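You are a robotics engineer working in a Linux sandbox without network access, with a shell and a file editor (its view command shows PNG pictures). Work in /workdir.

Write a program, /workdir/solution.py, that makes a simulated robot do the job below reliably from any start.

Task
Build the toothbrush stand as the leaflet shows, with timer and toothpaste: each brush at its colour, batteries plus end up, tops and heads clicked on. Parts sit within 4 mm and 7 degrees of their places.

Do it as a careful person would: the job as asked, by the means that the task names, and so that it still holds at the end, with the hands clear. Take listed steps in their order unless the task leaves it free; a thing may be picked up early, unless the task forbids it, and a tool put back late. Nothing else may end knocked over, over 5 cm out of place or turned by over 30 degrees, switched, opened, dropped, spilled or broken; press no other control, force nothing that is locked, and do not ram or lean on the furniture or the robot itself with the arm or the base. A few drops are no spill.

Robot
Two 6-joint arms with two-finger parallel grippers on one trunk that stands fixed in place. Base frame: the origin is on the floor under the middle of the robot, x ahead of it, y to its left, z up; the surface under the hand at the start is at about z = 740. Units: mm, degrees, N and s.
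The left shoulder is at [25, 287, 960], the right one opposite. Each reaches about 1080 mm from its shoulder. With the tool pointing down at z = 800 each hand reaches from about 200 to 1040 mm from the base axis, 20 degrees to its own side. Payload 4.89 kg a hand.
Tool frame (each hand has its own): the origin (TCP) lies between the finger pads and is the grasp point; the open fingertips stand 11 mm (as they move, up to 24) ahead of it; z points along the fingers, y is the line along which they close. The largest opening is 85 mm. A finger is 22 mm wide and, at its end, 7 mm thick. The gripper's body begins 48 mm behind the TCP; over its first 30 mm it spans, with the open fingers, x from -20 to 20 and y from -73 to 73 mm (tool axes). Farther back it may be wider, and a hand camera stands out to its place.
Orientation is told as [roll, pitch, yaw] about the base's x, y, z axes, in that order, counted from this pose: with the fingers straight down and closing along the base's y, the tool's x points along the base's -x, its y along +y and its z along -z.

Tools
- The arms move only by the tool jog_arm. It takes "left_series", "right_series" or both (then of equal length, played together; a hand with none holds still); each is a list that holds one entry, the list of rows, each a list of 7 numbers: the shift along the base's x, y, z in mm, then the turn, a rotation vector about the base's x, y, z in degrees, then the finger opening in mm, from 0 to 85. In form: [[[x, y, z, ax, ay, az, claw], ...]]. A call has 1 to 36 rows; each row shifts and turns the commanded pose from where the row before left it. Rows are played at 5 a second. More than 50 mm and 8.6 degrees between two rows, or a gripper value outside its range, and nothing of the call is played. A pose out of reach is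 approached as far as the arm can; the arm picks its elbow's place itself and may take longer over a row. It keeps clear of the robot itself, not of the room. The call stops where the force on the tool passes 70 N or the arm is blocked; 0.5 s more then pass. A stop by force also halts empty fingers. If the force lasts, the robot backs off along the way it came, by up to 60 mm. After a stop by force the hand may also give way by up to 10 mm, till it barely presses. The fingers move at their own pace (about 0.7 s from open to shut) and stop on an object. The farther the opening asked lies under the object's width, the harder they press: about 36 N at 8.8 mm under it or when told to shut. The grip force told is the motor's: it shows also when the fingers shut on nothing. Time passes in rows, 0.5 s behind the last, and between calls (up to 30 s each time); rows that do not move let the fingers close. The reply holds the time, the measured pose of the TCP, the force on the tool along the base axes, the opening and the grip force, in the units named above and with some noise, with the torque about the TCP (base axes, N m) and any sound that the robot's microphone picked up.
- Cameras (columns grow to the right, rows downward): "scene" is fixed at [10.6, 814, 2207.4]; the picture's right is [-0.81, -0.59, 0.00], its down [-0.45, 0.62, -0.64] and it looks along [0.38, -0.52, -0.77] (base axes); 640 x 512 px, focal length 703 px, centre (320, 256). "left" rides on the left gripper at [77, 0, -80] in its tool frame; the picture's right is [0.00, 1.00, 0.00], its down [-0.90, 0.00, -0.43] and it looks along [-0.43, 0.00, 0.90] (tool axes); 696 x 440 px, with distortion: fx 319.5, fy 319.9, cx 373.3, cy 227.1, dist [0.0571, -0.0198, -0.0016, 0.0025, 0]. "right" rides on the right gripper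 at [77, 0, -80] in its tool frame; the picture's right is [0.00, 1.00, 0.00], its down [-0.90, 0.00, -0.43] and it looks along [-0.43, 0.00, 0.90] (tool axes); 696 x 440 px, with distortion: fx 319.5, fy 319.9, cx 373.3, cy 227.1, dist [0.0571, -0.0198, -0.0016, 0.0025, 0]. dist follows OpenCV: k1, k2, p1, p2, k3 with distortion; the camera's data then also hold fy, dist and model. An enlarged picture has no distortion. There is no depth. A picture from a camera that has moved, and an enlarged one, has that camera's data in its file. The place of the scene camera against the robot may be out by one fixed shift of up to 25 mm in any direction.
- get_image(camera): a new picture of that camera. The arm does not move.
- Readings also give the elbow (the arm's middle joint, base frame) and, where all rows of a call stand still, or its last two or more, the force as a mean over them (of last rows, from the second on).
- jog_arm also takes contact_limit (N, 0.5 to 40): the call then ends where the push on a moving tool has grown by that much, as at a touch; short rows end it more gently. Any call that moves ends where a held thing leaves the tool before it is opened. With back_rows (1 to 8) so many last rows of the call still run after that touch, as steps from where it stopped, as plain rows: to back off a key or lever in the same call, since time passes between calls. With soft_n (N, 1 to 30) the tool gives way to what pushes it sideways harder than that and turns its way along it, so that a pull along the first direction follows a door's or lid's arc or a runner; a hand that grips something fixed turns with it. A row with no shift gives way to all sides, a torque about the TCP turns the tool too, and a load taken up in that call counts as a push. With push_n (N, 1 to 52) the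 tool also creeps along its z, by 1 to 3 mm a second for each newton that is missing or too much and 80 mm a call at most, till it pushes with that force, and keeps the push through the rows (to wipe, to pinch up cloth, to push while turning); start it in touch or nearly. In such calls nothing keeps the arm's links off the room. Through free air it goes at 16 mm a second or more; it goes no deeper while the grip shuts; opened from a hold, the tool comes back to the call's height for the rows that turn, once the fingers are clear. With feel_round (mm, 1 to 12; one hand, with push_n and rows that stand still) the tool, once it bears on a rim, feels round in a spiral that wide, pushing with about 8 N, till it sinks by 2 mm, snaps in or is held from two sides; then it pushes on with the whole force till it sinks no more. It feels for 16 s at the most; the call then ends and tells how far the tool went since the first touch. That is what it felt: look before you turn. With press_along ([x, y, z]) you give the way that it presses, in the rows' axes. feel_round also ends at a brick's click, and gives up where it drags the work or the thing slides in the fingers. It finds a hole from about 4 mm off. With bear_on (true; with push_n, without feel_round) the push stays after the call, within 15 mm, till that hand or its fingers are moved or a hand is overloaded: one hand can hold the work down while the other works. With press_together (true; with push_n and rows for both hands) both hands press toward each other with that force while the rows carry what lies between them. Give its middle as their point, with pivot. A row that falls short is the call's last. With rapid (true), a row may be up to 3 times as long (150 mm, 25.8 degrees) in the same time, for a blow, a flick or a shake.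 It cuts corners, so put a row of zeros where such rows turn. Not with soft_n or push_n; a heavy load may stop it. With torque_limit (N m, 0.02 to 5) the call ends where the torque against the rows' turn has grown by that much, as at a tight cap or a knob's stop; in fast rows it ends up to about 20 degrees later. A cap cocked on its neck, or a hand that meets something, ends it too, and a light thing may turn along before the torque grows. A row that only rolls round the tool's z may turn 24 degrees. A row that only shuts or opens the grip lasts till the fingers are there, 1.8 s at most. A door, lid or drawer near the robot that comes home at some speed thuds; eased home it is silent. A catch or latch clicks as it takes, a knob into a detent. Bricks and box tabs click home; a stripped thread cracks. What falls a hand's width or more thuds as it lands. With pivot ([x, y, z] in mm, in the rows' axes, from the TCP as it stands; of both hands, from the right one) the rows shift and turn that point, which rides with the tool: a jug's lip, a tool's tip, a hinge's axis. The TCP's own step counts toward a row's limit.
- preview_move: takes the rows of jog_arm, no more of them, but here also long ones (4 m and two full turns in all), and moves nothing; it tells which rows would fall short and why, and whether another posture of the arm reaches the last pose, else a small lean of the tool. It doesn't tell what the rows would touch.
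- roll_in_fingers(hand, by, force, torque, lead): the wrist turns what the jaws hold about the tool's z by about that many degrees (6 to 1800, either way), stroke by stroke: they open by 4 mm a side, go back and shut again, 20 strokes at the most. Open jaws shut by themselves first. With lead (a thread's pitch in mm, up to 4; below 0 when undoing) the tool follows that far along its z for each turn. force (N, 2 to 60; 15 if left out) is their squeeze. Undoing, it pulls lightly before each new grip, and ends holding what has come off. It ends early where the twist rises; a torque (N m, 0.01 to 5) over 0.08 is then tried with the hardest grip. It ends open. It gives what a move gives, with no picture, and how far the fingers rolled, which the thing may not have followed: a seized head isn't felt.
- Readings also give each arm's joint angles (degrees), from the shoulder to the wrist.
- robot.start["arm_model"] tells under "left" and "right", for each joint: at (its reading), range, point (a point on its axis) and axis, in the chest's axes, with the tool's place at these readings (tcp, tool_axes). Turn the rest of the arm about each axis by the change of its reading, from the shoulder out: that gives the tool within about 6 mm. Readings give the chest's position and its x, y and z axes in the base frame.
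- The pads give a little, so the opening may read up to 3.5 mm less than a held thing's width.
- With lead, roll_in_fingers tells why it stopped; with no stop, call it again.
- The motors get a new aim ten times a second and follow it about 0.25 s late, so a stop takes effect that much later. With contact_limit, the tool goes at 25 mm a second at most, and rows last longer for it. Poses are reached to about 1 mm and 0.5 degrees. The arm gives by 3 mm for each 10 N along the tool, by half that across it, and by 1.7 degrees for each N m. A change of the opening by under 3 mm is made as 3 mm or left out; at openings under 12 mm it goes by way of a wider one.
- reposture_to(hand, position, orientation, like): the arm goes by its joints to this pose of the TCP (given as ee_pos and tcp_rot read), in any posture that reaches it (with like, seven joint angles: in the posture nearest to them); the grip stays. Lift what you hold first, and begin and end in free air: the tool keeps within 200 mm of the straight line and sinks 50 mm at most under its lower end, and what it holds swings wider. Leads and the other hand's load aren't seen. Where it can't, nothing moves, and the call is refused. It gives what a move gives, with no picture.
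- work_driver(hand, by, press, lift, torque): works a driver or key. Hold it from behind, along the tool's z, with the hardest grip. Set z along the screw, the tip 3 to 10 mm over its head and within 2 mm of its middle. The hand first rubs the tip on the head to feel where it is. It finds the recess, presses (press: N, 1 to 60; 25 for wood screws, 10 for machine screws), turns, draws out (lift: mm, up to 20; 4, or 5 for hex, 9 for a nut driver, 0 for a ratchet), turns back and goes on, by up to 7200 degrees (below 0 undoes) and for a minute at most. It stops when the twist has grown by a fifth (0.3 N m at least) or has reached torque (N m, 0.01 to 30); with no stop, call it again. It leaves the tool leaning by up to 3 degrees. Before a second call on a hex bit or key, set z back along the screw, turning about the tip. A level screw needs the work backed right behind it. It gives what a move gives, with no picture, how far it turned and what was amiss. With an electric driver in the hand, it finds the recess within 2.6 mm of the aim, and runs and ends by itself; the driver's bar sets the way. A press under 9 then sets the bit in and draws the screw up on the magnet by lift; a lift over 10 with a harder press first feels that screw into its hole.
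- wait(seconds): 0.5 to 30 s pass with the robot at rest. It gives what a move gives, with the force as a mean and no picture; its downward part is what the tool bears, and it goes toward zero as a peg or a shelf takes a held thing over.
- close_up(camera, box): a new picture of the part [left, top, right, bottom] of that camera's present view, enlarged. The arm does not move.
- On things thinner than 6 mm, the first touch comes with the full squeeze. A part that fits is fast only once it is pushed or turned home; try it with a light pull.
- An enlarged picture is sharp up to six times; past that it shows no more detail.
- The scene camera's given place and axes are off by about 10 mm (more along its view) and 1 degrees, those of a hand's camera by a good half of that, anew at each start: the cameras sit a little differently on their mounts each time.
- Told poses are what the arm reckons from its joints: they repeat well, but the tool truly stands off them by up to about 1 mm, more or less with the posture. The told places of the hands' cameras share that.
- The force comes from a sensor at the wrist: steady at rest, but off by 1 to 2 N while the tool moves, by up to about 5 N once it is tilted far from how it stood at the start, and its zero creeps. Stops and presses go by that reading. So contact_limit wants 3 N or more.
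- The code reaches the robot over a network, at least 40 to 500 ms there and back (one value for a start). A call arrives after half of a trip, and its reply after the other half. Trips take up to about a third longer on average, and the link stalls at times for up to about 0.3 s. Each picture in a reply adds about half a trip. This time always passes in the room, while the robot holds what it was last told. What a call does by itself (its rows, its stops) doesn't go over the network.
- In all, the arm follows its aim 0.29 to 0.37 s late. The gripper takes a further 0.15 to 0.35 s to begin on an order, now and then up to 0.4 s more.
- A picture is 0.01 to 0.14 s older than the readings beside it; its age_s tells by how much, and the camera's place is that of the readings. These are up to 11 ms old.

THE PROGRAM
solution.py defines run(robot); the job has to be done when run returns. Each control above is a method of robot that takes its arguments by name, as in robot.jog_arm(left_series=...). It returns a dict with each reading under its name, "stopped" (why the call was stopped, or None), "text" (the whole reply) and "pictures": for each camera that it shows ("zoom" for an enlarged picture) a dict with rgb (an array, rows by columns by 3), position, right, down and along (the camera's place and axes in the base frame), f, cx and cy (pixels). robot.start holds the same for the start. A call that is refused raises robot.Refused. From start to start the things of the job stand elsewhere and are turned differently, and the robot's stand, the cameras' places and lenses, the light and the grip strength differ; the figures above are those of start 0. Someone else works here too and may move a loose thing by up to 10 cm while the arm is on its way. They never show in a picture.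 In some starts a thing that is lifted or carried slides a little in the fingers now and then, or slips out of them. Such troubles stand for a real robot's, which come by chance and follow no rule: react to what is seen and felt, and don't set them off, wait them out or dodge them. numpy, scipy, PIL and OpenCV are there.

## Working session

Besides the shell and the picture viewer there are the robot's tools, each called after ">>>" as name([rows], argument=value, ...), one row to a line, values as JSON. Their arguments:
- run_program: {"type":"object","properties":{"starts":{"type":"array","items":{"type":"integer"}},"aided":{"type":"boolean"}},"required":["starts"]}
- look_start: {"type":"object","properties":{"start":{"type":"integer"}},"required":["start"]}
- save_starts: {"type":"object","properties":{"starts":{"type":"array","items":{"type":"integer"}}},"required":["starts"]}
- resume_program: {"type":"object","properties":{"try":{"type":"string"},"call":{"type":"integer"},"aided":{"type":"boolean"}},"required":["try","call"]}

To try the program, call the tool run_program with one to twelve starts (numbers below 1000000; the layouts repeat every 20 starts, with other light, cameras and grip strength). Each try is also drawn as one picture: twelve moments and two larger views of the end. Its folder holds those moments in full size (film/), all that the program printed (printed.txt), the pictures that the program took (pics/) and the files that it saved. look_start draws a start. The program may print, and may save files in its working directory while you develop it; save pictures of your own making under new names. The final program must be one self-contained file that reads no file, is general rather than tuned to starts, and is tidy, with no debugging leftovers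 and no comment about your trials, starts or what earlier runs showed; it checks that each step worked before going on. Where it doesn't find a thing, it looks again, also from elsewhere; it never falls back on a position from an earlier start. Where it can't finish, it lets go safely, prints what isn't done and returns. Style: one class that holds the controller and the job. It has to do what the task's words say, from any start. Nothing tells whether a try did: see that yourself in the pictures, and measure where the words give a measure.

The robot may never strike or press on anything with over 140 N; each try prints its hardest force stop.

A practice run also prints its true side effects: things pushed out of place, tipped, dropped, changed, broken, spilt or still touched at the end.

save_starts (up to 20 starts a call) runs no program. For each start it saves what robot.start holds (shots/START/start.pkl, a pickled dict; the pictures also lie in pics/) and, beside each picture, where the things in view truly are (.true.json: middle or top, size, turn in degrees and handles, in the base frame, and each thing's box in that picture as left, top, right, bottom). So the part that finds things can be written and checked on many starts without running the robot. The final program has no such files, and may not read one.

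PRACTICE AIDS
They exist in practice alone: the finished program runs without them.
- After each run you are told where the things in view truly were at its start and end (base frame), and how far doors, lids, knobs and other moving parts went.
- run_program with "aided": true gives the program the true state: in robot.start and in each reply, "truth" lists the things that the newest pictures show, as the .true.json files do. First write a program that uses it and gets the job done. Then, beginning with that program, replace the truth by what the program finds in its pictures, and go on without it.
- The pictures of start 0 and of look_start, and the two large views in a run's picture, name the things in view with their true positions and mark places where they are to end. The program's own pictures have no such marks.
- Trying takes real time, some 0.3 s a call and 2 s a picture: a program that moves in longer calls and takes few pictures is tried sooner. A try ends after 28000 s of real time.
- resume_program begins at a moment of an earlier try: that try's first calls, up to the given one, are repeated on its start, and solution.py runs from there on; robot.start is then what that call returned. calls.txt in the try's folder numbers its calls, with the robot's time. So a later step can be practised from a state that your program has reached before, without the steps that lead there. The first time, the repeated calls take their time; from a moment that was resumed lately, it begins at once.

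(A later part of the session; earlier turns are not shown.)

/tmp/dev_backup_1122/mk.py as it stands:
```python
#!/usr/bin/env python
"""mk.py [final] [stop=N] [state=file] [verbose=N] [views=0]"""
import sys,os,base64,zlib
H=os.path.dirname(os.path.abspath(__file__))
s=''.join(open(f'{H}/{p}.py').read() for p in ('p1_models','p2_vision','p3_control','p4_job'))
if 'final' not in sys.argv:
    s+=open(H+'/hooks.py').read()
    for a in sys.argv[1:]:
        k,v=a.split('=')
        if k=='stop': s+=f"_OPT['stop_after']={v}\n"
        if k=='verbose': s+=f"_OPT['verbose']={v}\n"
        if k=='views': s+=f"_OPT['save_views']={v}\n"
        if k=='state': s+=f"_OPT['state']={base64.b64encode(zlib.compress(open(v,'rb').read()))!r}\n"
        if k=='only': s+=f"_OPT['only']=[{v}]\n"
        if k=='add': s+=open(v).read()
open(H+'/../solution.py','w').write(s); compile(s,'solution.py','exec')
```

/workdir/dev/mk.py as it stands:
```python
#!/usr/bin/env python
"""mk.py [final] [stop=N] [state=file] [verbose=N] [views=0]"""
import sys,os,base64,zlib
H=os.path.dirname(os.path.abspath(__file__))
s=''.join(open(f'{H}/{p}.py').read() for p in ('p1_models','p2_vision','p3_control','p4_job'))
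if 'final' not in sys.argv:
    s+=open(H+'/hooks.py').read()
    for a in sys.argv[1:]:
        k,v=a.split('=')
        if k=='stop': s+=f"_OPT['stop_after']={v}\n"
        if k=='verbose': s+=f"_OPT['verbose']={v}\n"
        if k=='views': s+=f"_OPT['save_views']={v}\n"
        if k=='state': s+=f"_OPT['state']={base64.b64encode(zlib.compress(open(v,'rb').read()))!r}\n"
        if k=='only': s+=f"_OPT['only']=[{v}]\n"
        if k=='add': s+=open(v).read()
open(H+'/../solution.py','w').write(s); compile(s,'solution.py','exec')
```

View /workdir/runs/040_start176/film.png

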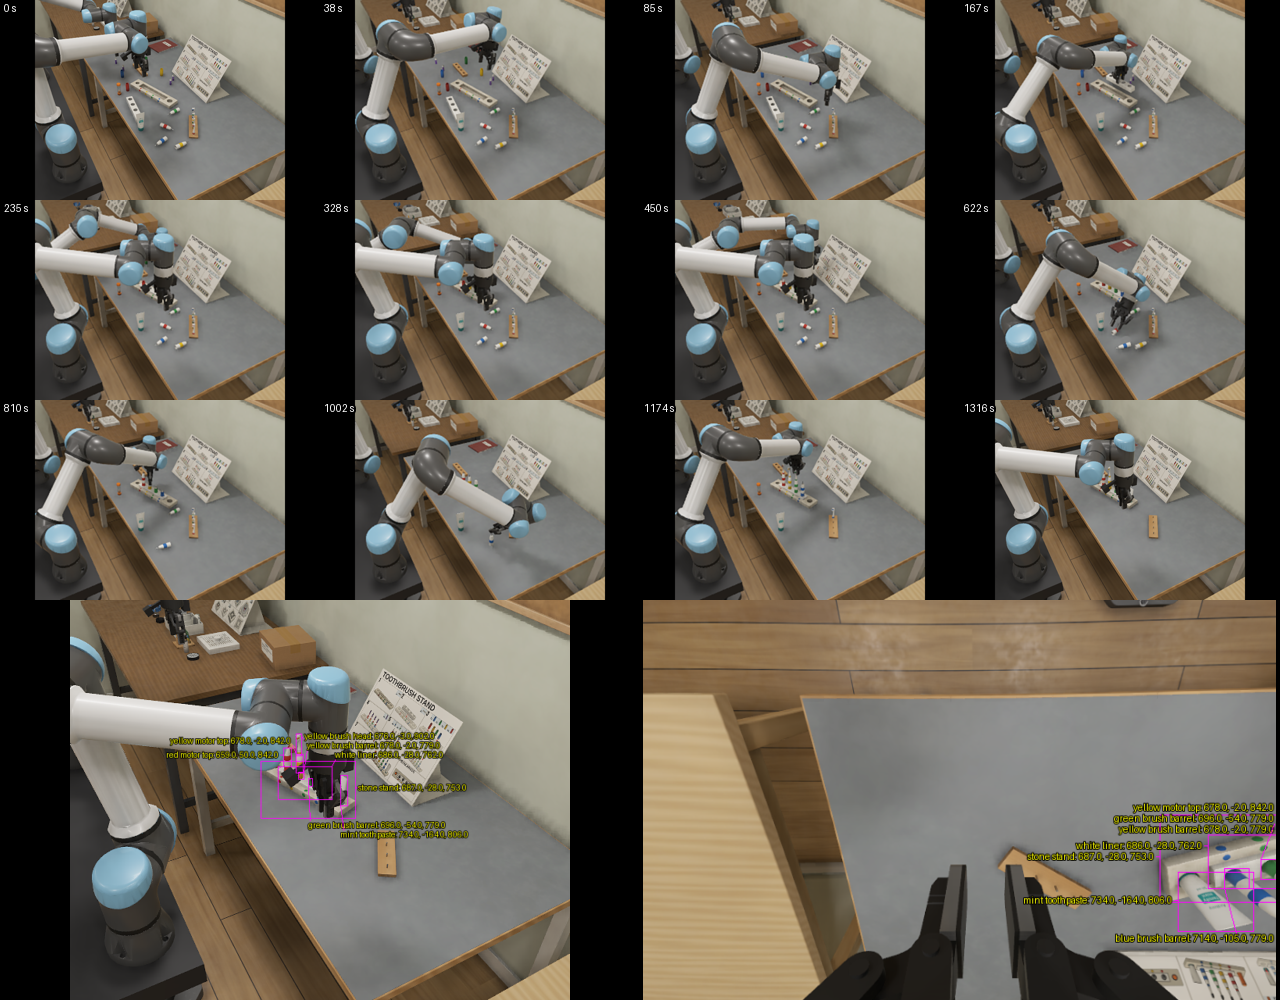

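```bash
cd /workdir; ls; ls dev; wc -l dev/p*.py; ls runs | tail -20
```

```text
brief.sh
dev
last.sh
mont.py
pics
runs
shots
show_truth.py
solution.py
start0
t2.py
trb.sh
ba.py
ba2.py
base.py
cal_l_cam.pkl
cal_l_tcp.pkl
cal_r_cam.pkl
cal_r_tcp.pkl
calset.py
cams7.pkl
col.py
e1.py
e2.py
e3.py
e4.py
fit0.py
full.py
hooks.py
mk.py
mock.py
off.py
offb.py
p1_models.py
p2_vision.py
p3_control.py
p4_job.py
r2.py
r3.py
rect.py
t_cal.py
t_find.py
t_search.py
x1.py
x2.py
  361 dev/p1_models.py
  512 dev/p2_vision.py
  305 dev/p3_control.py
  476 dev/p4_job.py
 1654 total
038_start140
038_start160
038_start167
038_start170
038_start172
038_start179
039_start160
039_start161
039_start162
039_start163
039_start164
039_start165
040_start166
040_start168
040_start169
040_start171
040_start173
040_start174
040_start175
040_start176
```

```bash
cd /workdir/dev; cat p4_job.py
```

```text
    # ------------------------------------------------------------ finding things

    def survey(self):
        """Finds the stand, calibrates both cameras on it, and then finds everything else."""
        for offset in SCAN_OFFSETS:
            views = self.scan(offset)
            for camera in self.cameras.values():
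                camera.grey = table_grey([view for view in views if view.camera is camera])
            score, self.stand.pose = search_stand(views)
            if score > 0.6:
                break
        else:
            raise DeadEnd("the stand was not found")
        self.map_room(views)
        self.calibrate_camera(views)
        close_views = self.look_at_rack(views)
        self.use("left")
        self.calibrate_camera(views)
        self.map_room(views)
        self.search(views + close_views, self.parts, tumbled=False)
        if all(part.pose is not None for part in self.parts):
            self.scenery = views
        with contextlib.suppress(DeadEnd):
            for part in self.parts:
                if part.pose is None:
                    self.seek(part)

    def map_room(self, views):
        """Finds the table's outline and what must be left alone: the leaflet, the boards and the book."""
        self.table_outline = search_table(views)
        foot = search_leaflet(views, [self.stand, moved(self.liner, search_liner(views)[1])])[1]
        leaflet = apply(foot, grid(np.linspace(0, 300, 21), np.linspace(-220, 220, 31)) @ LEAFLET_AXES)
        boards, books = (search_patches(views, colour, self.table_outline) for colour in ("wood", "red"))
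        self.rack = search_rack(views, self.table_outline, None)
        self.fixtures = np.vstack([leaflet, *boards, *books, apply(self.rack, RACK)])
        margin = grid([-12, 12], [-12, 12], [-18, 4])
        self.decoys = [leaflet] + [(book[:, None] + margin).reshape(-1, 3) for book in books]

    def look_at_rack(self, views):
        """Close pictures of the heads, whose colours are too small to tell from high up."""
        self.rack = search_rack(views, self.table_outline, self.rack)
        self.fixtures = np.vstack([self.fixtures, apply(self.rack, RACK)])
        square, centre = wrap(2 * (bearing(self.rack[:3, 0]) + 90)) / 2, apply(self.rack, [0, 0, 25])
        extent = apply(self.rack, grid([-85, 85], [-20, 20], [0, 75]))
        self.use(self.hands_for(centre)[0])
        return [view for side in (-20, 20)
                for view in self.look_at(centre, 265, [(square + side, 10), (square + side / 2, 0)], extent)]

    def hands_for(self, place):
        """Both hands, the one on that side first."""
        return HANDS if place[1] > self.stand.pose[1, 3] - 60 else HANDS[::-1]

    def search(self, views, wanted, tumbled=True):
        """Looks for these parts in the pictures, once all that known things explain is taken out."""
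        erase(views, COLOURS, apply(self.stand.pose, grid([-92, 92], [-42, -22], [5, 26])))
        for decoy in self.decoys:
            erase(views, HUES, decoy)
        for part in wanted:
            part.pose = None
        for thing in self.things():
            explain(views, thing)
        for part in wanted:
            score, pose = search_liner(views) if part is self.liner else search_part(
                views, part, self.things(), rest_poses(part.kind, tumbled), self.table_outline, self.scenery, tumbled)
            if score > FOUND:
                part.pose = pose
                explain(views, part)

    def seek(self, part):
        """Looks for a part that is not where it was: around that place first, then over the whole table."""
        if part.pose is not None:
            place = np.r_[middle(part)[:2], TABLE + 20]
            views = self.look_around(place, 340, place + circle(0, 150)[:, :3])
            views += self.look_at_rack(views) if part.kind == "head" else []
            doubted = {index: other.pose for index, other in enumerate(self.parts)
                       if other is not part and other is not self.liner and not other.fitted
                       and other.pose is not None and np.linalg.norm(middle(other) - place) < 180
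                       and judge(views, moved(other, other.pose), self.things(other, part)) < FOUND}
            self.search(views, [other for index, other in enumerate(self.parts) if other is part or index in doubted])
            for index, pose in doubted.items():
                if self.parts[index].pose is None:
                    self.parts[index].pose = pose
        for offset in SCAN_OFFSETS:
            if part.pose is None:
                views = self.scan(offset)
                views += self.look_at_rack(views) if part.kind == "head" else []
                self.search(views, [other for other in self.parts if other.pose is None])
        if part.pose is None:
            raise DeadEnd(f"{name(part)} was not found")

    def seek_stand(self):
        """Finds the stand anew, and moves with it what has been fitted."""
        views = self.look_around(middle(self.stand), 400)
        score, pose = search_stand(views)
        stand = moved(self.stand, pose)
        if score > 0.5 and fit_edges(views, stand, [3, 3, 0.5, 0.01, 0.01, 1.5], others=self.things(self.stand)) > 0.4:
            change = stand.pose @ inverse(self.stand.pose)
            for thing in [self.stand, *(part for part in self.parts if part.fitted)]:
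                thing.pose = change @ thing.pose

    def confirm(self, part):
        """Measures a standing part from close above, and makes sure that it is still about where it was."""
        view, seen = self.look(cloud(part)), moved(part, part.pose)
        spread = [2.5, 2.5, 0.01, 0.01, 0.01, 0.01 if part.model.is_round else 6]
        for reach in (5.0, 2.0):
            share = fit_edges([view], seen, spread, others=self.things(part), reach=reach)
        if share < PRESENT:
            raise Trouble("it is not where it was seen")
        part.pose = seen.pose

    # ------------------------------------------------------------ picking up

    def take(self, part):
        """Gets a part into a hand, upright and held from above; one that takes a tilted hand is first stood nearer."""
        for _ in range(4):
            if lean(part.pose) > 12:
                self.stand_up(part)
                continue
            hand, aim, opening = self.plan_grasp(part)
            self.use(hand)
            self.opening = opening
            self.travel(np.r_[aim[:2], max(TABLE + 155, aim[2] + 70), aim[3:]])
            self.confirm(part)
            hand, aim, opening = self.plan_grasp(part)
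            self.use(hand)
            self.grasp(part, aim, opening, part.model.height - part.handling.tips + 8 + 0.2 * abs(aim[4]))
            if not aim[4]:
                return
            self.set_down(True)
        raise Trouble("it could not be taken from above")

    def plan_grasp(self, part):
        """The hand, aim and opening that take a standing part, if possible from above and so that it can be fitted."""
        handling, obstacles, plans = part.handling, self.obstacles(part), []
        facing = bearing(part.pose[:3, 0]) + (90 if part.kind == "head" else 0)
        choices = [range(0, 360, 15)] if part.model.is_round else [[facing], [facing + 180]]
        pads = [0, 0, fingertip(handling.width) - 10]
        for (higher, tilt), hand, margin in itertools.product(GRASPS, self.hands_for(middle(part)), MARGINS):
            if (higher or tilt) and plans:
                break
            place = apply(part.pose, [0, 0, handling.tips + higher + 10])
            for yaws in choices:
                aims = [np.r_[place - apply(tool_pose([0, 0, 0, yaw, tilt]), pads), yaw, tilt] for yaw in yaws]
                room, aim = self.choose_aim(hand, aims, handling.width + margin, obstacles, middle(part))
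                if room > 0.5:
                    merit, there = min(room, 4), self.plan_fit(hand, part, inverse(tool_pose(aim)) @ part.pose)
                    if there is not None:
                        high = all(self.arm_fits(hand, np.r_[end[:2], CRUISE, end[3:]], obstacles)
                                   for end in (aim, there))
                        merit += 6 + 2 * high - 0.001 * abs(there[3] - aim[3])
                    plans.append((merit, hand, aim, handling.width + margin))
            if any(plan[0] > 11 for plan in plans):
                break
        if not plans:
            raise Trouble("there is no room to take it")
        return max(plans, key=lambda plan: plan[0])[1:]

    def grasp(self, part, aim, opening, above):
        """Sinks the last way to the aim with care, shuts the fingers and makes sure of the part's width."""
        self.opening = opening
        self.travel(aim + [0, 0, above, 0, 0])
        self.settle(tool_pose(aim + [0, 0, above, 0, 0]), 0.7)
        view, seen = self.look(cloud(part)), moved(part, part.pose)
        if fit_edges([view], seen, [2, 2, 1, 0.5, 0.5, 1], others=self.things(part), reach=5.0) < PRESENT:
            raise Trouble("it is no longer there")
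        if self.feel_down(stairs(aim[2] + above, aim[2], 5.0), 2 * TOUCH):
            raise Trouble("the fingers met something")
        width = width_between(part, tool_pose(aim))
        self.set_opening(max(0.0, width - part.handling.bite))
        if abs(self.gap() - width) > 3.5:
            message = f"the fingers closed to {self.gap():.0f} mm"
            self.set_opening(opening)
            raise Trouble(message)
        self.held, self.width, self.grip = part, self.gap(), inverse(self.tool()) @ part.pose

    def release(self, margin):
        """Opens the fingers and lifts them clear of the part."""
        part, self.held = self.held, None
        part.pose = self.tool() @ self.grip
        self.set_opening(self.width + margin)
        self.rise(cloud(part)[:, 2].max() + fingertip(self.opening) + 25 - self.height())

    def stand_up(self, part):
        """Takes a toppled part with the hand tilted one way and sets it on its foot with the hand tilted the other.

        Where there is no room for that, it only lays the part down in the open.
        """
        views = self.look_around(middle(part), 240, cloud(part))
        if measure_lying(views, part, self.things(part)) < FOUND:
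            raise Trouble("it is not where it was seen")
        for hand, upright in itertools.product(self.hands_for(middle(part)), (True, False)):
            for aim, opening in self.pinches(hand, part, upright, self.obstacles(part)):
                if self.plan_set_down(hand, part, inverse(tool_pose(aim)) @ part.pose, upright) is not None:
                    self.use(hand)
                    self.grasp(part, aim, opening, 30.0)
                    self.set_down(upright)
                    return
        raise Trouble("there is no room to take it")

    def pinches(self, hand, part, upright, obstacles):
        """Aims and openings with room to pinch a toppled part; if upright, those that allow to stand it up."""
        heading, length = bearing(part.pose[:3, 2]), part.model.height
        ways = [(22, 0, heading + (0 if tilt < 0 else 180), tilt) for tilt in (-45, 45, 35)]
        if not upright:
            ways = [(along, 0, heading + side, tilt) for tilt in (0, -20, -40)
                    for along in (22, length / 2, 10, 0.7 * length) for side in (0, 180)]
            if length < 60:
                ways += [(length / 2, aside, heading + side, 0) for aside in (0, 7, -7) for side in (90, -90)]
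        for margin, (along, aside, yaw, tilt) in itertools.product(MARGINS[:2 - upright], ways):
            spot = apply(part.pose, [0, 0, along]) - [0, 0, part.model.rows[0, 1] - 2.5]
            spot[2] = max(spot[2], TABLE + 2.5)
            width = part.handling.width
            for _ in range(2):
                corner = [11 * np.sign(tilt) + aside, 0, fingertip(width)]
                aim = np.r_[spot - apply(tool_pose([0, 0, 0, yaw, tilt]), corner), yaw, tilt]
                width = width_between(part, tool_pose(aim))
            standing = inverse(part.pose) @ tool_pose(aim)
            if width + margin < OPEN and (not upright or underside(standing, hand_boxes(width + margin)[6:]) > 8):
                room, aim = self.choose_aim(hand, [aim], width + margin, obstacles)
                if room > (5 if upright else 1):
                    yield aim, width + margin

    def plan_set_down(self, hand, part, grip, upright):
        """The aim that stands or lays a part, held with this grip, on a free spot, or None.

        A toppled part stays near its place. An upright one is put where any hand and grip can go on with it:
        halfway to its goal and turned across it.
        """
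        obstacles, last, yaws = self.obstacles(part), middle(part), np.arange(0, 360, 30)
        rest = turn(y=-lean(part.pose)) @ turn(z=-bearing(part.pose[:3, 2])) @ shift(*-part.pose[:3, 3]) @ part.pose
        if not upright:
            rest = shift(z=part.model.rows[0, 1]) @ turn(y=90 + DROOPS.get(part.kind, 0)) @ rest
        elif lean(part.pose) < 12:
            last = (last + self.goal(part)[:3, 3]) / 2
            yaws = np.array([-120, -90, -60, 60, 90, 120]) + bearing(self.stand.pose[:3, 0]) - bearing(rest[:3, 0])
        spots = np.r_[last[:2], TABLE] + grid(*[np.arange(-300.0, 301, 25)] * 2, [0])
        depths = np.array([depth_within(self.table_outline, spot) for spot in spots])
        spots, depths = spots[depths > 70], depths[depths > 70]
        space = np.array([np.linalg.norm(obstacles[:, :2] - spot[:2], axis=1).min() for spot in spots])
        wanted = part.model.rows[:, 1].max() + (60 if upright else 120)
        merit = np.minimum(space, wanted) + 0.3 * np.minimum(depths, 150) - 0.15 * np.linalg.norm(spots - last, axis=1)
        for spot in spots[np.argsort(-merit)[:45:3]]:
            rests = [moved(part, shift(*spot) @ turn(z=yaw) @ rest) for yaw in yaws]
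            poses = [trial.pose @ inverse(grip) for trial in rests if box_free(trial, obstacles)
                     and (upright or any(self.pinches(hand, trial, True, obstacles)))]
            room, aim = self.choose_aim(hand, [np.r_[pose[:3, 3], tool_angles(pose)] for pose in poses],
                                        width_between(part, part.pose @ inverse(grip)) + MARGINS[0], obstacles)
            if room > 8:
                return aim
        return None

    def set_down(self, upright):
        """Stands or lays the held part on a free spot of the table and lets go."""
        part = self.held
        part.pose = self.tool() @ self.grip
        aim = self.plan_set_down(self.hand, part, self.grip, upright)
        if aim is None:
            raise Trouble("there is no room to set it down")
        self.travel(aim + [0, 0, 50 if upright else 25, 0, 0])
        if upright and self.measure_grip(self.look(apply(self.tool() @ self.grip, part.model.cloud))):
            pose = self.tool() @ self.grip
            self.settle(self.tool_for(shift(*pose[:2, 3], TABLE + 10) @ turn(z=bearing(pose[:3, 0]))), 3.0)
        self.feel_down(stairs(self.height(), aim[2] - 15, 1.5), TOUCH)
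        self.release(MARGINS[0])
        if upright:
            part.pose = shift(*part.pose[:2, 3], TABLE) @ turn(z=bearing(part.pose[:3, 0]))

    # ------------------------------------------------------------ fitting

    def goal(self, part):
        """Where a part belongs, upright, by where its host was last seen."""
        entry = apply(part.host.pose @ part.seat, [0, 0, part.handling.depth])
        return shift(*entry) @ shift(z=-part.handling.depth) @ turn(z=bearing(self.stand.pose[:3, 0]))

    def tool_for(self, goal):
        """The tool's pose, as near as may be to its present one, that holds the part at a goal."""
        return max((goal @ turn(z=spin) @ inverse(self.grip) for spin in spins(self.held, 1)),
                   key=lambda pose: np.sum(pose[:3, :3] * self.tool()[:3, :3]))

    def plan_fit(self, hand, part, grip):
        """The roomiest aim at which a hand with this grip can let go of a part in its place, or None."""
        handling, goal = part.handling, self.goal(part)
        poses = [shift(z=handling.drop) @ goal @ turn(z=spin) @ inverse(grip) for spin in spins(part, 15)]
        return self.choose_aim(hand, [np.r_[pose[:3, 3], tool_angles(pose)] for pose in poses], handling.width + 10,
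                               self.obstacles(part, part.host), apply(goal, [0, 0, handling.depth + 5]))[1]

    def measure_grip(self, view):
        """Measures how the held part sits in the fingers, where it may have slid; tells whether it is seen."""
        part, tool, results = self.held, self.tool(), []
        spin, expected, pads = 0.01 if part.model.is_round else 1.0, tool @ self.grip, tool @ shift(z=12)
        creep = 1.5 if part.kind in ("barrel", "battery", "top") else 0.5
        for slide in (0, 3, 6, 9, 12, 16):
            seen = moved(part, shift(z=-slide) @ expected)
            spread = [0.2, 1, 2.5, 0.15, 2, spin] if slide else [1.5, 1, creep, 0.15, 1, spin]
            share = fit_edges([view], seen, spread, pads, reach=4.0 if slide else 3.0)
            colours = 0.0 if part is self.liner else likeness([view], seen)[0]
            if not slide or seen.pose[2, 3] < expected[2, 3] - 1.5:
                results.append((share + 0.5 * colours - (0.05 + 0.003 * slide) * bool(slide), share, seen.pose))
        _, share, pose = max(results, key=lambda result: result[0])
        if lean(pose @ inverse(expected)) < 2:
            pose = advance(expected, difference(pose, expected) * [1, 1, 1, 0, 0, 1])
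        if share > PRESENT:
            self.grip = inverse(tool) @ pose
        return share > PRESENT

    def measure_both(self, part):
        """Holds the part over its place, and measures it and its host in one picture."""
        handling, host = part.handling, part.host
        aim = self.plan_fit(self.hand, part, self.grip)
        if aim is None:
            raise NoWay("the hand cannot get to its place with this grip")
        hovers = [aim + [0, 0, handling.depth - handling.drop + 30 + 0.5 * handling.tips, 0, 0]]
        if part is self.liner:
            hovers = [np.r_[apply(tool_pose(aim), [0, side * (70 + up / 4), -38 - up]), aim[3:]]
                      for up in (0, 40, 80, 120) for side in (1, -1)]
        self.travel(next((hover for hover in hovers if self.has_room(hover, 8)), hovers[-1]))
        entry = apply(self.goal(part), circle(handling.depth, 24)[:, :3])
        below_fingers = apply(self.tool() @ self.grip, part.model.cloud[part.model.cloud[:, 2] < handling.tips])
        view = self.look(None if host is self.stand else np.vstack([entry, below_fingers]))
        if not self.measure_grip(view):
            raise Trouble("it is not seen in the fingers")
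        if part.colour in COLOURS and has_other_colour(view, moved(part, self.tool() @ self.grip)):
            raise Trouble("the part in the fingers has another colour")
        seen = moved(host, host.pose)
        spread = [1.5, 1.5, 0.01, 0.01, 0.01, 0.01] if host.model.is_round else [1.5, 1.5, 0.3, 0.01, 0.01, 0.7]
        if fit_edges([view], seen, spread, others=[moved(part, self.tool() @ self.grip), *self.things(host)]) < 0.45:
            self.seek_stand()
            raise Trouble("its place is not where it was seen")
        host.pose = seen.pose

    def insert(self, part):
        """Lowers the held part into its place by touch, and pushes on where it is tight or has to click."""
        handling, seated = part.handling, self.tool_for(self.goal(part))
        rim, end = seated[2, 3] + handling.depth, seated[2, 3] + handling.drop
        self.settle(shift(z=handling.depth + 5) @ seated, 0.4)
        self.clicked = False
        self.feel_down(stairs(rim + 5, rim - 4, 1.0) + stairs(rim - 4, end + 6, 1.5 if handling.clicks else 5.0)
                       + stairs(end + 6, end - (0 if handling.drop else 8), 1.5), 2 * TOUCH)
        if self.height() > seated[2, 3] + handling.tight:
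            raise Trouble("it met the rim")
        if handling.clicks:
            self.feel_down(stairs(self.height(), end - 25, 2.0), FIRM)
        elif self.height() > end + 2.5:
            self.feel_down(stairs(self.height(), end - 10, 1.0), 3 * TOUCH)
        reached = self.height()
        if reached > self.command[2, 3] + 4:
            self.follow(straight(self.command, self.tool()))
        if reached > end + 3.5 and not self.clicked:
            raise Trouble("it did not go in")

    def press_home(self, part):
        """Feels with the fingertips how deep a part sits, and presses it if it is too high or has to click."""
        opening, level = (6.0, 65.0) if part.kind == "top" else (0.0, part.model.height)
        place = apply(self.goal(part), [0, 0, level + fingertip(opening)])
        aim = self.choose_aim(self.hand, [np.r_[place, self.angles[0] + yaw, 0.0] for yaw in range(0, 360, 30)],
                              opening, self.obstacles(part, part.host))[1]
        if aim is None:
            raise Trouble("there is no room to press it home")
        self.opening = opening
        self.settle(tool_pose(aim + [0, 0, 25, 0, 0]), 1.0)
        heights = stairs(place[2] + 25, place[2] + 10, 4.0) + stairs(place[2] + 10, place[2] - 6, 1.5)
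        touched = self.feel_down(heights, TOUCH)
        if touched and (part.handling.clicks or self.height() > place[2] + 2):
            self.follow([self.command] * 12, push_n=50)
        miss = self.height() - place[2]
        self.follow(straight(self.command, shift(z=55) @ self.command))
        self.command = self.tool()
        if not touched or abs(miss) > 3.5:
            raise Trouble("it does not sit in its place")

    def is_in_place(self, views, part):
        """Whether the pictures show a part in its place; if so, its pose is measured there."""
        seen = moved(part, self.goal(part))
        spread = [1, 1, 0.01, 0.01, 0.01, 0.01 if part.model.is_round else 2]
        share = fit_edges(views, seen, spread, others=self.things(part))
        miss = difference(seen.pose, self.goal(part))
        if share < 0.45 or np.linalg.norm(miss[:3]) > 3.5 or abs(miss[5]) > 6:
            return False
        part.pose = seen.pose
        return True

    def fit(self, part):
        """Puts the held part in its place, lets go, and checks that it is there."""
        self.measure_both(part)
        self.insert(part)
        self.release(10.0)
        if part.handling.drop or (part.handling.clicks and not self.clicked):
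            self.press_home(part)
        if not self.is_in_place([self.look(None if part is self.liner else cloud(part))], part):
            raise Trouble("it is not seen in its place")

    def has_landed_in_place(self, part):
        """Whether a part that got away near its place is in that place after all; it is then pressed home."""
        placed = moved(part, self.goal(part))
        if part.pose is None or np.linalg.norm((middle(part) - middle(placed))[:2]) > 30:
            return False
        if not self.is_in_place(self.look_around(middle(placed), 300, cloud(placed)), part):
            return False
        if part.handling.drop or part.handling.clicks:
            self.press_home(part)
        return True

    # ------------------------------------------------------------ the whole job

    def place(self, part):
        """Brings a part to its place, trying anew after each trouble."""
        tries_in_hand, self.unreached = 0, {hand: [] for hand in HANDS}
        for attempt in range(ATTEMPTS):
            try:
                if self.held and (tries_in_hand >= 2 or lean(self.grip) < 160):
                    self.set_down(lean(self.tool() @ self.grip) < 45)
                if not self.held:
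                    if attempt and self.has_landed_in_place(part):
                        break
                    if attempt or part.pose is None:
                        self.seek(part)
                    tries_in_hand = 0
                    self.take(part)
                tries_in_hand += 1
                self.fit(part)
                break
            except Trouble as trouble:
                print(f"{name(part)}: {trouble}")
                tries_in_hand += isinstance(trouble, NoWay)
                self.back_off()
        else:
            raise DeadEnd(f"{name(part)} could not be fitted")
        part.fitted = True

    def back_off(self):
        """Lifts the hand away from whatever stopped it."""
        with contextlib.suppress(Trouble):
            self.command = self.tool()
            self.rise(min(50.0, max(0.0, TABLE + 280 - self.height())))

    def inspect(self):
        """Looks at the finished stand, and closer where in doubt; what is not in its place has to be found anew."""
        whole = np.vstack([cloud(part) for part in self.parts])
        views = self.look_around(whole.mean(0), 380, whole)
        for part in self.parts:
            if part.kind in ("head", "timer", "paste") and not self.is_in_place(views, part):
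                if not any(self.is_in_place([view], part) for view in self.look_around(middle(part), 260, cloud(part))):
                    part.pose, part.fitted = None, False

    def let_go(self):
        """Puts down what is still held, if need be on whatever is below, and takes the hand out of the way."""
        with contextlib.suppress(Trouble, self.robot.Refused):
            if self.held:
                self.set_down(lean(self.tool() @ self.grip) < 45)
        with contextlib.suppress(Trouble, self.robot.Refused):
            if self.held:
                self.feel_down(stairs(self.height(), TABLE, 5.0), TOUCH)
                self.release(MARGINS[0])
        with contextlib.suppress(Trouble, self.robot.Refused):
            self.travel(PARKED[self.hand])

    def build(self):
        try:
            self.survey()
            for _ in range(2):
                for part in self.parts:
                    if not part.fitted:
                        self.place(part)
                self.inspect()
                if all(part.fitted for part in self.parts):
                    break
        except (Trouble, DeadEnd, self.robot.Refused) as trouble:
            print(f"Stopped: {trouble}")
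        self.let_go()
        missing = [name(part) for part in self.parts if not part.fitted]
        print(f"Not done: {', '.join(missing)}" if missing else "The stand is complete.")


def run(robot):
    StandBuilder(robot).build()
```

```bash
cd /workdir/dev; python mk.py final; cat p1_models.py
```

```text
"""Build the toothbrush stand that the leaflet shows, with two arms and their hand cameras.

Parts are found by matching coloured models to survey pictures and measured by fitting the
models' edges to close-ups. Each is measured again in the fingers, fitted by touch and checked.
Units are mm, degrees and N. A pose is a 4 x 4 matrix. A part's frame has its origin in the
middle of its foot and z up; the stand's x runs from red to blue and its dots face -y.
"""
import contextlib
import itertools
import re
from types import SimpleNamespace

import cv2
import numpy as np
from scipy.interpolate import interp1d
from scipy.optimize import least_squares
from scipy.spatial.transform import Rotation

HANDS = ("left", "right")
COLOURS = ("red", "yellow", "green", "blue")
SLOTS = dict(zip(COLOURS, (-82.5, -27.5, 27.5, 82.5)))
HUES = {"red": (3, 9), "orange": (22, 5.5), "wood": (31, 7), "yellow": (47, 8), "green": (120, 28),
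        "teal": (176, 17), "blue": (216, 14), "purple": (265, 22)}
TABLE = 740.0
RACK_HEIGHT = 12.0
DOT_Y = -29.55
CAMERA_PLACE = np.array([77.0, 0.0, -80.0])
CAMERA_AXES = np.array([[0.0, -0.9027, -0.4303], [1.0, 0.0, 0.0], [0.0, -0.4303, 0.9027]])
TOOL_DOWN = np.diag([-1.0, 1.0, -1.0, 1.0])
OPEN, ROOMY = 85.0, 15.0
MARGINS = (16.0, 8.0)  # how much wider than a part the fingers open to take it: if there is room, and if not
GRASPS = ((0, 0), (7, 0), (0, -25), (0, 25), (0, -45))  # how much higher and how tilted a grasp is, best first
JOINT_MARGINS = np.array([8, 8, 0, 11, 8, 8, 3])
REACH = 1050.0
SAME_AIM = np.array([25, 25, 55, 8, 8, 8])  # how near to an aim that was not reached no other is tried
CRUISE = TABLE + 310  # the height at which a hand carries any part over the finished brushes
ARM_RADII = np.array([80] * 7 + [50])  # along the forearm, at the wrist and at the flange
ROW_SHIFT, CARRY_SHIFT, ROW_TURN = 46.0, 32.0, 8.0
CLEARANCE = 20.0
RUN_UP = np.array([3, 3, 6, 0, 0, 1.5])
TOUCH, FIRM = 4.0, 40.0
FOUND = 0.22  # the least match of colours and edges at which a search has found a part
PRESENT = 0.35  # the least share of a part's edges that a close-up has to bear out
ATTEMPTS = 10
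SCAN_OFFSETS = (0.0, -70.0, 70.0)
PARKED = {"left": np.array([480.0, 520.0, 1100.0, 0.0, 0.0]), "right": np.array([480.0, -520.0, 1100.0, 0.0, 0.0])}
SURVEY = {"left": [(460, 60), (670, 60), (670, 360), (460, 360)],
          "right": [(460, -460), (670, -460), (670, -200), (460, -200)]}
CALIBRATION = [(0, 290, -80, -15), (-50, 270, -10, -42), (50, 270, 0, -5), (0, 290, 80, -15), (50, 250, 30, -30),
               (-40, 330, 0, -20)]  # place along the stand, distance, yaw, tilt
# By kind: the fingertips' height on the part, its width there, how far under its width the fingers are sent,
# the way from first meeting its host to its seat, and the last part of that way, in which it may be tight.
HANDLING = {kind: SimpleNamespace(tips=tips, width=width, bite=bite, depth=depth, tight=tight,
                                  drop=7.5 * (kind == "battery"), clicks=kind in ("top", "head"))
            for kind, (tips, width, bite, depth, tight) in {
                "liner": (21.5, 40, OPEN, 20, 16.5), "barrel": (30, 23, OPEN, 28, 24.5),
                "battery": (32, 14.2, OPEN, 38, 34.5), "top": (16, 23, OPEN, 20, 4), "head": (48, 10.5, OPEN, 18, 14.5),
                "timer": (60, 25, 6, 20, 16.5), "paste": (105, 7, 7, 20, 16.5)}.items()}
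DROOPS = {"top": 1.0, "head": 1.0, "paste": 7.5}  # how far a lying part's axis dips
LEAFLET_AXES = np.array([[0.492, 0.0, 0.870], [0.0, 1.0, 0.0]])
RAY_STEPS = np.r_[0.8, 1.5, 2.5, np.arange(4.0, 130.0, 3.5)]


# ---------------------------------------------------------------- geometry

def shift(x=0.0, y=0.0, z=0.0):
    pose = np.eye(4)
    pose[:3, 3] = x, y, z
    return pose


def turn(x=0.0, y=0.0, z=0.0):
    """The pose that turns by this rotation vector."""
    pose = np.eye(4)
    pose[:3, :3] = cv2.Rodrigues(np.radians([x, y, z]))[0]
    return pose


def twist(six):
    return shift(*six[:3]) @ turn(*six[3:])


def difference(goal, pose):
    """The shift and the rotation vector, in the base's axes, that take a pose to the goal."""
    rotation = Rotation.from_matrix(goal[:3, :3] @ pose[:3, :3].T)
    return np.r_[goal[:3, 3] - pose[:3, 3], rotation.as_rotvec(degrees=True)]


def advance(pose, six):
    return shift(*pose[:3, 3] + six[:3]) @ turn(*six[3:]) @ shift(*-pose[:3, 3]) @ pose


def inverse(pose):
    return np.linalg.inv(pose)


def apply(pose, points):
    return np.asarray(points, float) @ pose[:3, :3].T + pose[:3, 3]


def unit(vectors):
    return vectors / np.maximum(np.linalg.norm(vectors, axis=-1, keepdims=True), 1e-9)


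def wrap(angle):
    return (angle + 180.0) % 360.0 - 180.0


def bearing(vector):
    return float(np.degrees(np.arctan2(vector[1], vector[0])))


def lean(pose):
    """The angle between a pose's z and the vertical."""
    return float(np.degrees(np.arccos(np.clip(pose[2, 2], -1.0, 1.0))))


def tool_pose(aim):
    """The pose of an aim: x, y, z, the yaw that the camera looks toward, and the fingers' tilt to that side."""
    return shift(*aim[:3]) @ turn(z=aim[3]) @ turn(y=-aim[4]) @ TOOL_DOWN


def tool_angles(pose):
    return np.array([bearing(pose[:3, 1]) - 90, np.degrees(np.arctan2(-pose[2, 0], -pose[2, 2]))])


def eased(rows):
    """Shares of a way that takes so many rows at full speed, with a soft start and end."""
    time = np.linspace(0, 1, int(np.ceil(1.5 * rows + 0.8)) + 1)[1:]
    return time ** 2 * (3 - 2 * time)


def stairs(start, end, step):
    """Heights from below the start down to the end, at most a step apart."""
    return list(np.linspace(start, end, int(np.ceil(max(start - end, 0) / step)) + 1)[1:])


def straight(start, goal):
    """The poses, a row each, of the straight way to a goal."""
    way = difference(goal, start)
    rows = max(np.linalg.norm(way[:3]) / ROW_SHIFT, np.linalg.norm(way[3:]) / ROW_TURN)
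    return [advance(start, share * way) for share in eased(rows)]


def grid(*axes):
    return np.array(list(itertools.product(*axes)), float)


def ramp(values, low, high):
    return np.clip((values - low) / (high - low), 0.0, 1.0)


# ---------------------------------------------------------------- models

def circle(z, radius, x=0.0, y=0.0, count=40):
    """Points of a level circle, each followed by its tangent."""
    angle = (np.arange(count) + 0.5) * 2 * np.pi / count
    cos, sin = np.cos(angle), np.sin(angle)
    return np.c_[x + radius * cos, y + radius * sin, z + 0 * cos, -sin, cos, 0 * cos]


def line(start, end, count):
    """Points of a straight edge, each followed by its tangent."""
    start, end = np.array(start, float), np.array(end, float)
    along = (np.arange(count)[:, None] + 0.5) / count
    return np.c_[start + along * (end - start), np.tile(unit(end - start), (count, 1))]


def rectangle(z, half_x, half_y, corner=3.0):
    sides = []
    for side in (-1, 1):
        sides.append(line([corner - half_x, side * half_y, z], [half_x - corner, side * half_y, z], 40))
        sides.append(line([side * half_x, corner - half_y, z], [side * half_x, half_y - corner, z], 14))
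    return np.vstack(sides)


def section(z, half_x, paint, half_y=None, y=0.0, power=2.0):
    """A level cut through a part, a superellipse; its paint holds up to the next cut."""
    return (z, half_x, half_x if half_y is None else half_y, y, power), paint


def loft(sections, edges, *marks):
    """A part's model: surface samples, sharp edges, and the middles of its coloured marks."""
    rows = np.array([row for row, _ in sections], float)
    paints = [paint for _, paint in sections]
    closed = np.vstack([rows[0] * [1, 0, 0, 1, 1], rows, rows[-1] * [1, 0, 0, 1, 1]])
    angle = (np.arange(48) + 0.5) * np.pi / 24
    cos, sin = np.cos(angle), np.sin(angle)

    def ring(z, half_x, half_y, y, power):
        scale = (np.abs(cos) ** power + np.abs(sin) ** power) ** (-1 / power)
        return np.c_[half_x * scale * cos, y + half_y * scale * sin, z + 0 * cos]

    points, rises, labels = [], [], []
    for low, high, paint in zip(closed, closed[1:], paints[:1] + paints):
        low, high = ring(*low), ring(*high)
        count = int(np.ceil(np.linalg.norm(high - low, axis=1).max() / 2.5))
        for step in range(count):
            points.append(low + (step + 0.5) / count * (high - low))
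            rises.append((high - low) / count)
            labels.append(paint)
    points, rises = np.array(points), np.array(rises)
    faces = np.cross(np.roll(points, -1, 1) - np.roll(points, 1, 1), rises) / 2
    return SimpleNamespace(
        rows=rows, height=rows[-1, 0], points=points, rises=unit(rises), faces=faces,
        paints=np.repeat(np.array(labels)[:, None], len(angle), 1), edges=np.vstack(edges),
        cloud=np.vstack([points[::2, ::4].reshape(-1, 3), points[-1, :1]]),
        marks=np.array(marks, float), is_round=bool(np.all(rows[:, 1] == rows[:, 2])))


def slab(half_x, half_y, height, edges):
    """The model of a box, which is measured by the sharp edges of its top alone."""
    xs, ys = (np.linspace(-half, half, int(half / 4) + 1) for half in (half_x, half_y))
    return SimpleNamespace(
        rows=np.array([[z, half_x, half_y, 0.0, 30.0] for z in (0.0, height)]), height=height,
        points=None, edges=np.vstack(edges), cloud=grid(xs, ys, [0, height / 2, height]), is_round=False)


MODELS = {
    "stand": slab(175, 40, 26, [rectangle(26, 110.5, 20.55), circle(26, 13.95, -143), circle(26, 17.55, 143)]
                  + [circle(26, 5.57, x, DOT_Y, 24) for x in SLOTS.values()]),
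    "liner": slab(110, 20, 32, [rectangle(31.3, 109.6, 19.6, 6)]
                  + [circle(32, 13.15, x) for x in SLOTS.values()]),
    "barrel": loft([section(0, 11.5, "own"), section(50, 11.5, "own"), section(50, 9.25, "own"),
                    section(58, 9.25, "own")],
                   [circle(0.4, 11.3), circle(50, 11.5), circle(58, 9.25), circle(58, 8.1)], (0, 0, 33)),
    "battery": loft([section(0, 7.1, "own"), section(34.5, 7.1, "white"), section(48.7, 7.1, "any"),
                     section(48.7, 2.5, "any"), section(50.3, 2.5, "any")],
                    [circle(0.3, 7.1), circle(34.5, 7.1), circle(48.7, 7.1)], (0, 0, 17)),
    "top": loft([section(0, 11.5, "white"), section(22, 11.5, "own"), section(40.4, 11.25, "white"),
                 section(57, 9.2, "white"), section(65, 7.0, "white"), section(65, 1.6, "any"),
                 section(82, 1.6, "any"), section(83, 0.8, "any")],
                [circle(0, 11.55), circle(22, 11.5), circle(40.45, 11.25), circle(65, 7.0)], (0, 0, 31)),
    "head": loft([section(0, 6.5, "white"), section(2, 6.5, "own"), section(11, 6.5, "white"),
                  section(19, 6.5, "white"), section(30, 4.5, "white"), section(52, 3.7, "white")]
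                 + [section(z, 4.2, paint, 7, -4.5, 6)
                    for z, paint in [(52, "white"), (58.5, "any"), (65, "white"), (71.3, "white")]]
                 + [section(71.3, 5.25, "white", 2.5, 0, 4), section(74, 4.9, "white", 2.1, 0, 4)],
                 [circle(0, 6.5), circle(2, 6.5), circle(11, 6.5), line([-3.5, 2.2, 73.6], [3.5, 2.2, 73.6], 10)]
                 + [line([x, -11, 70], [x, -3, 70], 8) for x in (-4.2, 4.2)]
                 + [line([x, 0, 60], [x, 0, 72], 6) for x in (-5.25, 5.25)]
                 + [line([-4, -11.5, z], [4, -11.5, z], 6) for z in (58.5, 65)],
                 (0, 0, 6.5), (0, -9, 62)),
    "timer": loft([section(0, 12.5, "own"), section(12, 12.5, "own"), section(12, 11.7, "any"),
                   section(73, 11.7, "any"), section(73, 12.5, "own"), section(85, 12.5, "own")],
                  [circle(0.4, 12.3), circle(12, 12.5), circle(73, 12.5), circle(84.6, 12.3)], (0, 0, 82)),
    "paste": loft([section(0, 16, "own"), section(20, 16, "any"), section(20, 15.6, "white"),
                   section(35, 17, "white", 14.1), section(57, 19, "label", 11.2), section(76, 20.6, "white", 8.2),
                   section(113, 24, "white", 1.3), section(120, 24, "white", 1.2, 0, 4)],
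                  [circle(0.4, 15.9), circle(20, 15.6)] + [line([-23, y, 120], [23, y, 120], 20) for y in (-1.1, 1.1)],
                  (0, 0, 10), (0, 0, 66)),
}
MODELS["head"].paints[(MODELS["head"].paints == "any") & (MODELS["head"].points[..., 1] < -3)] = "tuft"
MODELS["paste"].paints[(MODELS["paste"].paints == "label") & (abs(MODELS["paste"].points[..., 0]) < 12)] = "own"
RACK = np.vstack([grid(np.linspace(-90, 90, 19), np.linspace(-25, 25, 6), [0]),
                  grid([-66, -22, 22, 66], [0], [10, 20])])


def new_thing(kind, colour=None, host=None, seat=None):
    """A thing that has not been found yet; it belongs at the pose seat in the frame of its host."""
    return SimpleNamespace(kind=kind, colour=colour, model=MODELS[kind], handling=HANDLING.get(kind),
                           pose=None, host=host, seat=seat, fitted=False)


def moved(thing, pose):
    return SimpleNamespace(**{**vars(thing), "pose": pose})


def spins(part, step):
    """The turns about its own axis that leave a part the same."""
    return range(0, 360, step if part.model.is_round else 360 if part.kind == "head" else 180)


def name(part):
    if part.kind == "battery":
        return f"the battery of the {part.host.colour} brush"
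    return f"the {part.colour} {part.kind}" if part.colour in COLOURS else f"the {part.kind}"


def inside(thing, points, skin=0.35):
    """Which points lie deeper than the skin within a thing."""
    local, rows = apply(inverse(thing.pose), points), thing.model.rows
    z = local[..., 2]
    half_x, half_y, y, power = (np.interp(z, rows[:, 0], rows[:, k]) for k in range(1, 5))
    across = np.abs(local[..., 0]) / np.maximum(half_x - skin, 0.01)
    deep = np.abs(local[..., 1] - y) / np.maximum(half_y - skin, 0.01)
    within = np.minimum(across, 2) ** power + np.minimum(deep, 2) ** power < 1
    return within & (z > skin) & (z < thing.model.height - skin)


def cloud(thing):
    return apply(thing.pose, thing.model.cloud)


def middle(thing):
    return apply(thing.pose, [0, 0, thing.model.height / 2])


def fingertip(opening):
    """How far the fingertips stand ahead of the TCP; the fingers swing on 57 mm links."""
    return np.sqrt(57.15 ** 2 - (min(opening, OPEN) / 2 - 6.2) ** 2) - 32.6


def hand_boxes(opening):
    """The hand as boxes (low and high corner) in the tool frame; the first six are the fingers."""
    tip, gap = fingertip(opening), opening / 2
    finger = [[-11, gap, tip - 38, 11, gap + 7.5, tip], [-9, gap + 7, tip - 42, 9, gap + 13.5, tip - 6],
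              [-16, gap + 2, tip - 66, 16, gap + 33, tip - 39]]
    mirrored = [[x0, -y1, z0, x1, -y0, z1] for x0, y0, z0, x1, y1, z1 in finger]
    links = max(56.0, gap + 34)
    body = [[-20, -links, -70, 20, links, -46], [-20, -links - 11, -103, 20, links + 11, -58],
            [-38, -38, -330, 38, 38, -102], [-56, -19, -121, -30, 19, -82], [38, -22, -127, 99, 22, -82]]
    return np.array(finger + mirrored + body, float).reshape(-1, 2, 3)


def width_between(part, tool):
    """A part's width between the pads of a hand at this pose."""
    surface = part.model.cloud if part.model.points is None else part.model.points.reshape(-1, 3)
    x, y, z = apply(inverse(tool) @ part.pose, surface).T
    reached = (np.abs(x) < 11) & (z < fingertip(part.handling.width)) & (z > -14)
    return float(np.ptp(y[reached])) if reached.any() else part.handling.width


def box_gap(boxes, points):
    """The least distance from the points to the boxes."""
    beyond = np.maximum(np.maximum(boxes[:, :1] - points, points - boxes[:, 1:]), 0.0)
    return float(np.sqrt((beyond ** 2).sum(-1).min())) if len(points) else np.inf


def nearby(points, place):
    return points[np.linalg.norm(points - place, axis=1) < 300]


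def bounds(thing):
    """A list with the box around a thing, in its own frame."""
    return np.array([[thing.model.cloud.min(0), thing.model.cloud.max(0)]])


def box_free(thing, obstacles):
    """Whether the obstacles keep well clear of the box around a thing."""
    return box_gap(bounds(thing), apply(inverse(thing.pose), nearby(obstacles, middle(thing)))) > 10


def underside(pose, boxes):
    """The height of the lowest corner of boxes that are given in the frame of a pose."""
    return pose[2, 3] + (boxes * pose[2, :3]).min(1).sum(1).min()


def lift_to_clear(pose, boxes, points, margin):
    """How far boxes, given in the frame of a pose, must rise to be over the points and the table by a margin."""
    points = points[np.linalg.norm(points[:, :2] - pose[:2, 3], axis=1) < 150 + 2 * min(lean(pose), 180 - lean(pose))]
    local, up = apply(inverse(pose), points), pose[2, :3] + 1e-9
    first, second = (local - boxes[:, :1] + margin) / up, (local - boxes[:, 1:] - margin) / up
    enter, leave = np.minimum(first, second).max(-1), np.maximum(first, second).min(-1)
    return leave[enter < leave].max(initial=TABLE + 1.4 * margin - underside(pose, boxes))


def line_gap(start, end, points):
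    """The least distance from the points to a straight stretch."""
    share = np.clip((points - start) @ (end - start) / np.sum((end - start) ** 2), 0, 1)
    return float(np.linalg.norm(points - start - share[:, None] * (end - start), axis=1).min(initial=np.inf))
```

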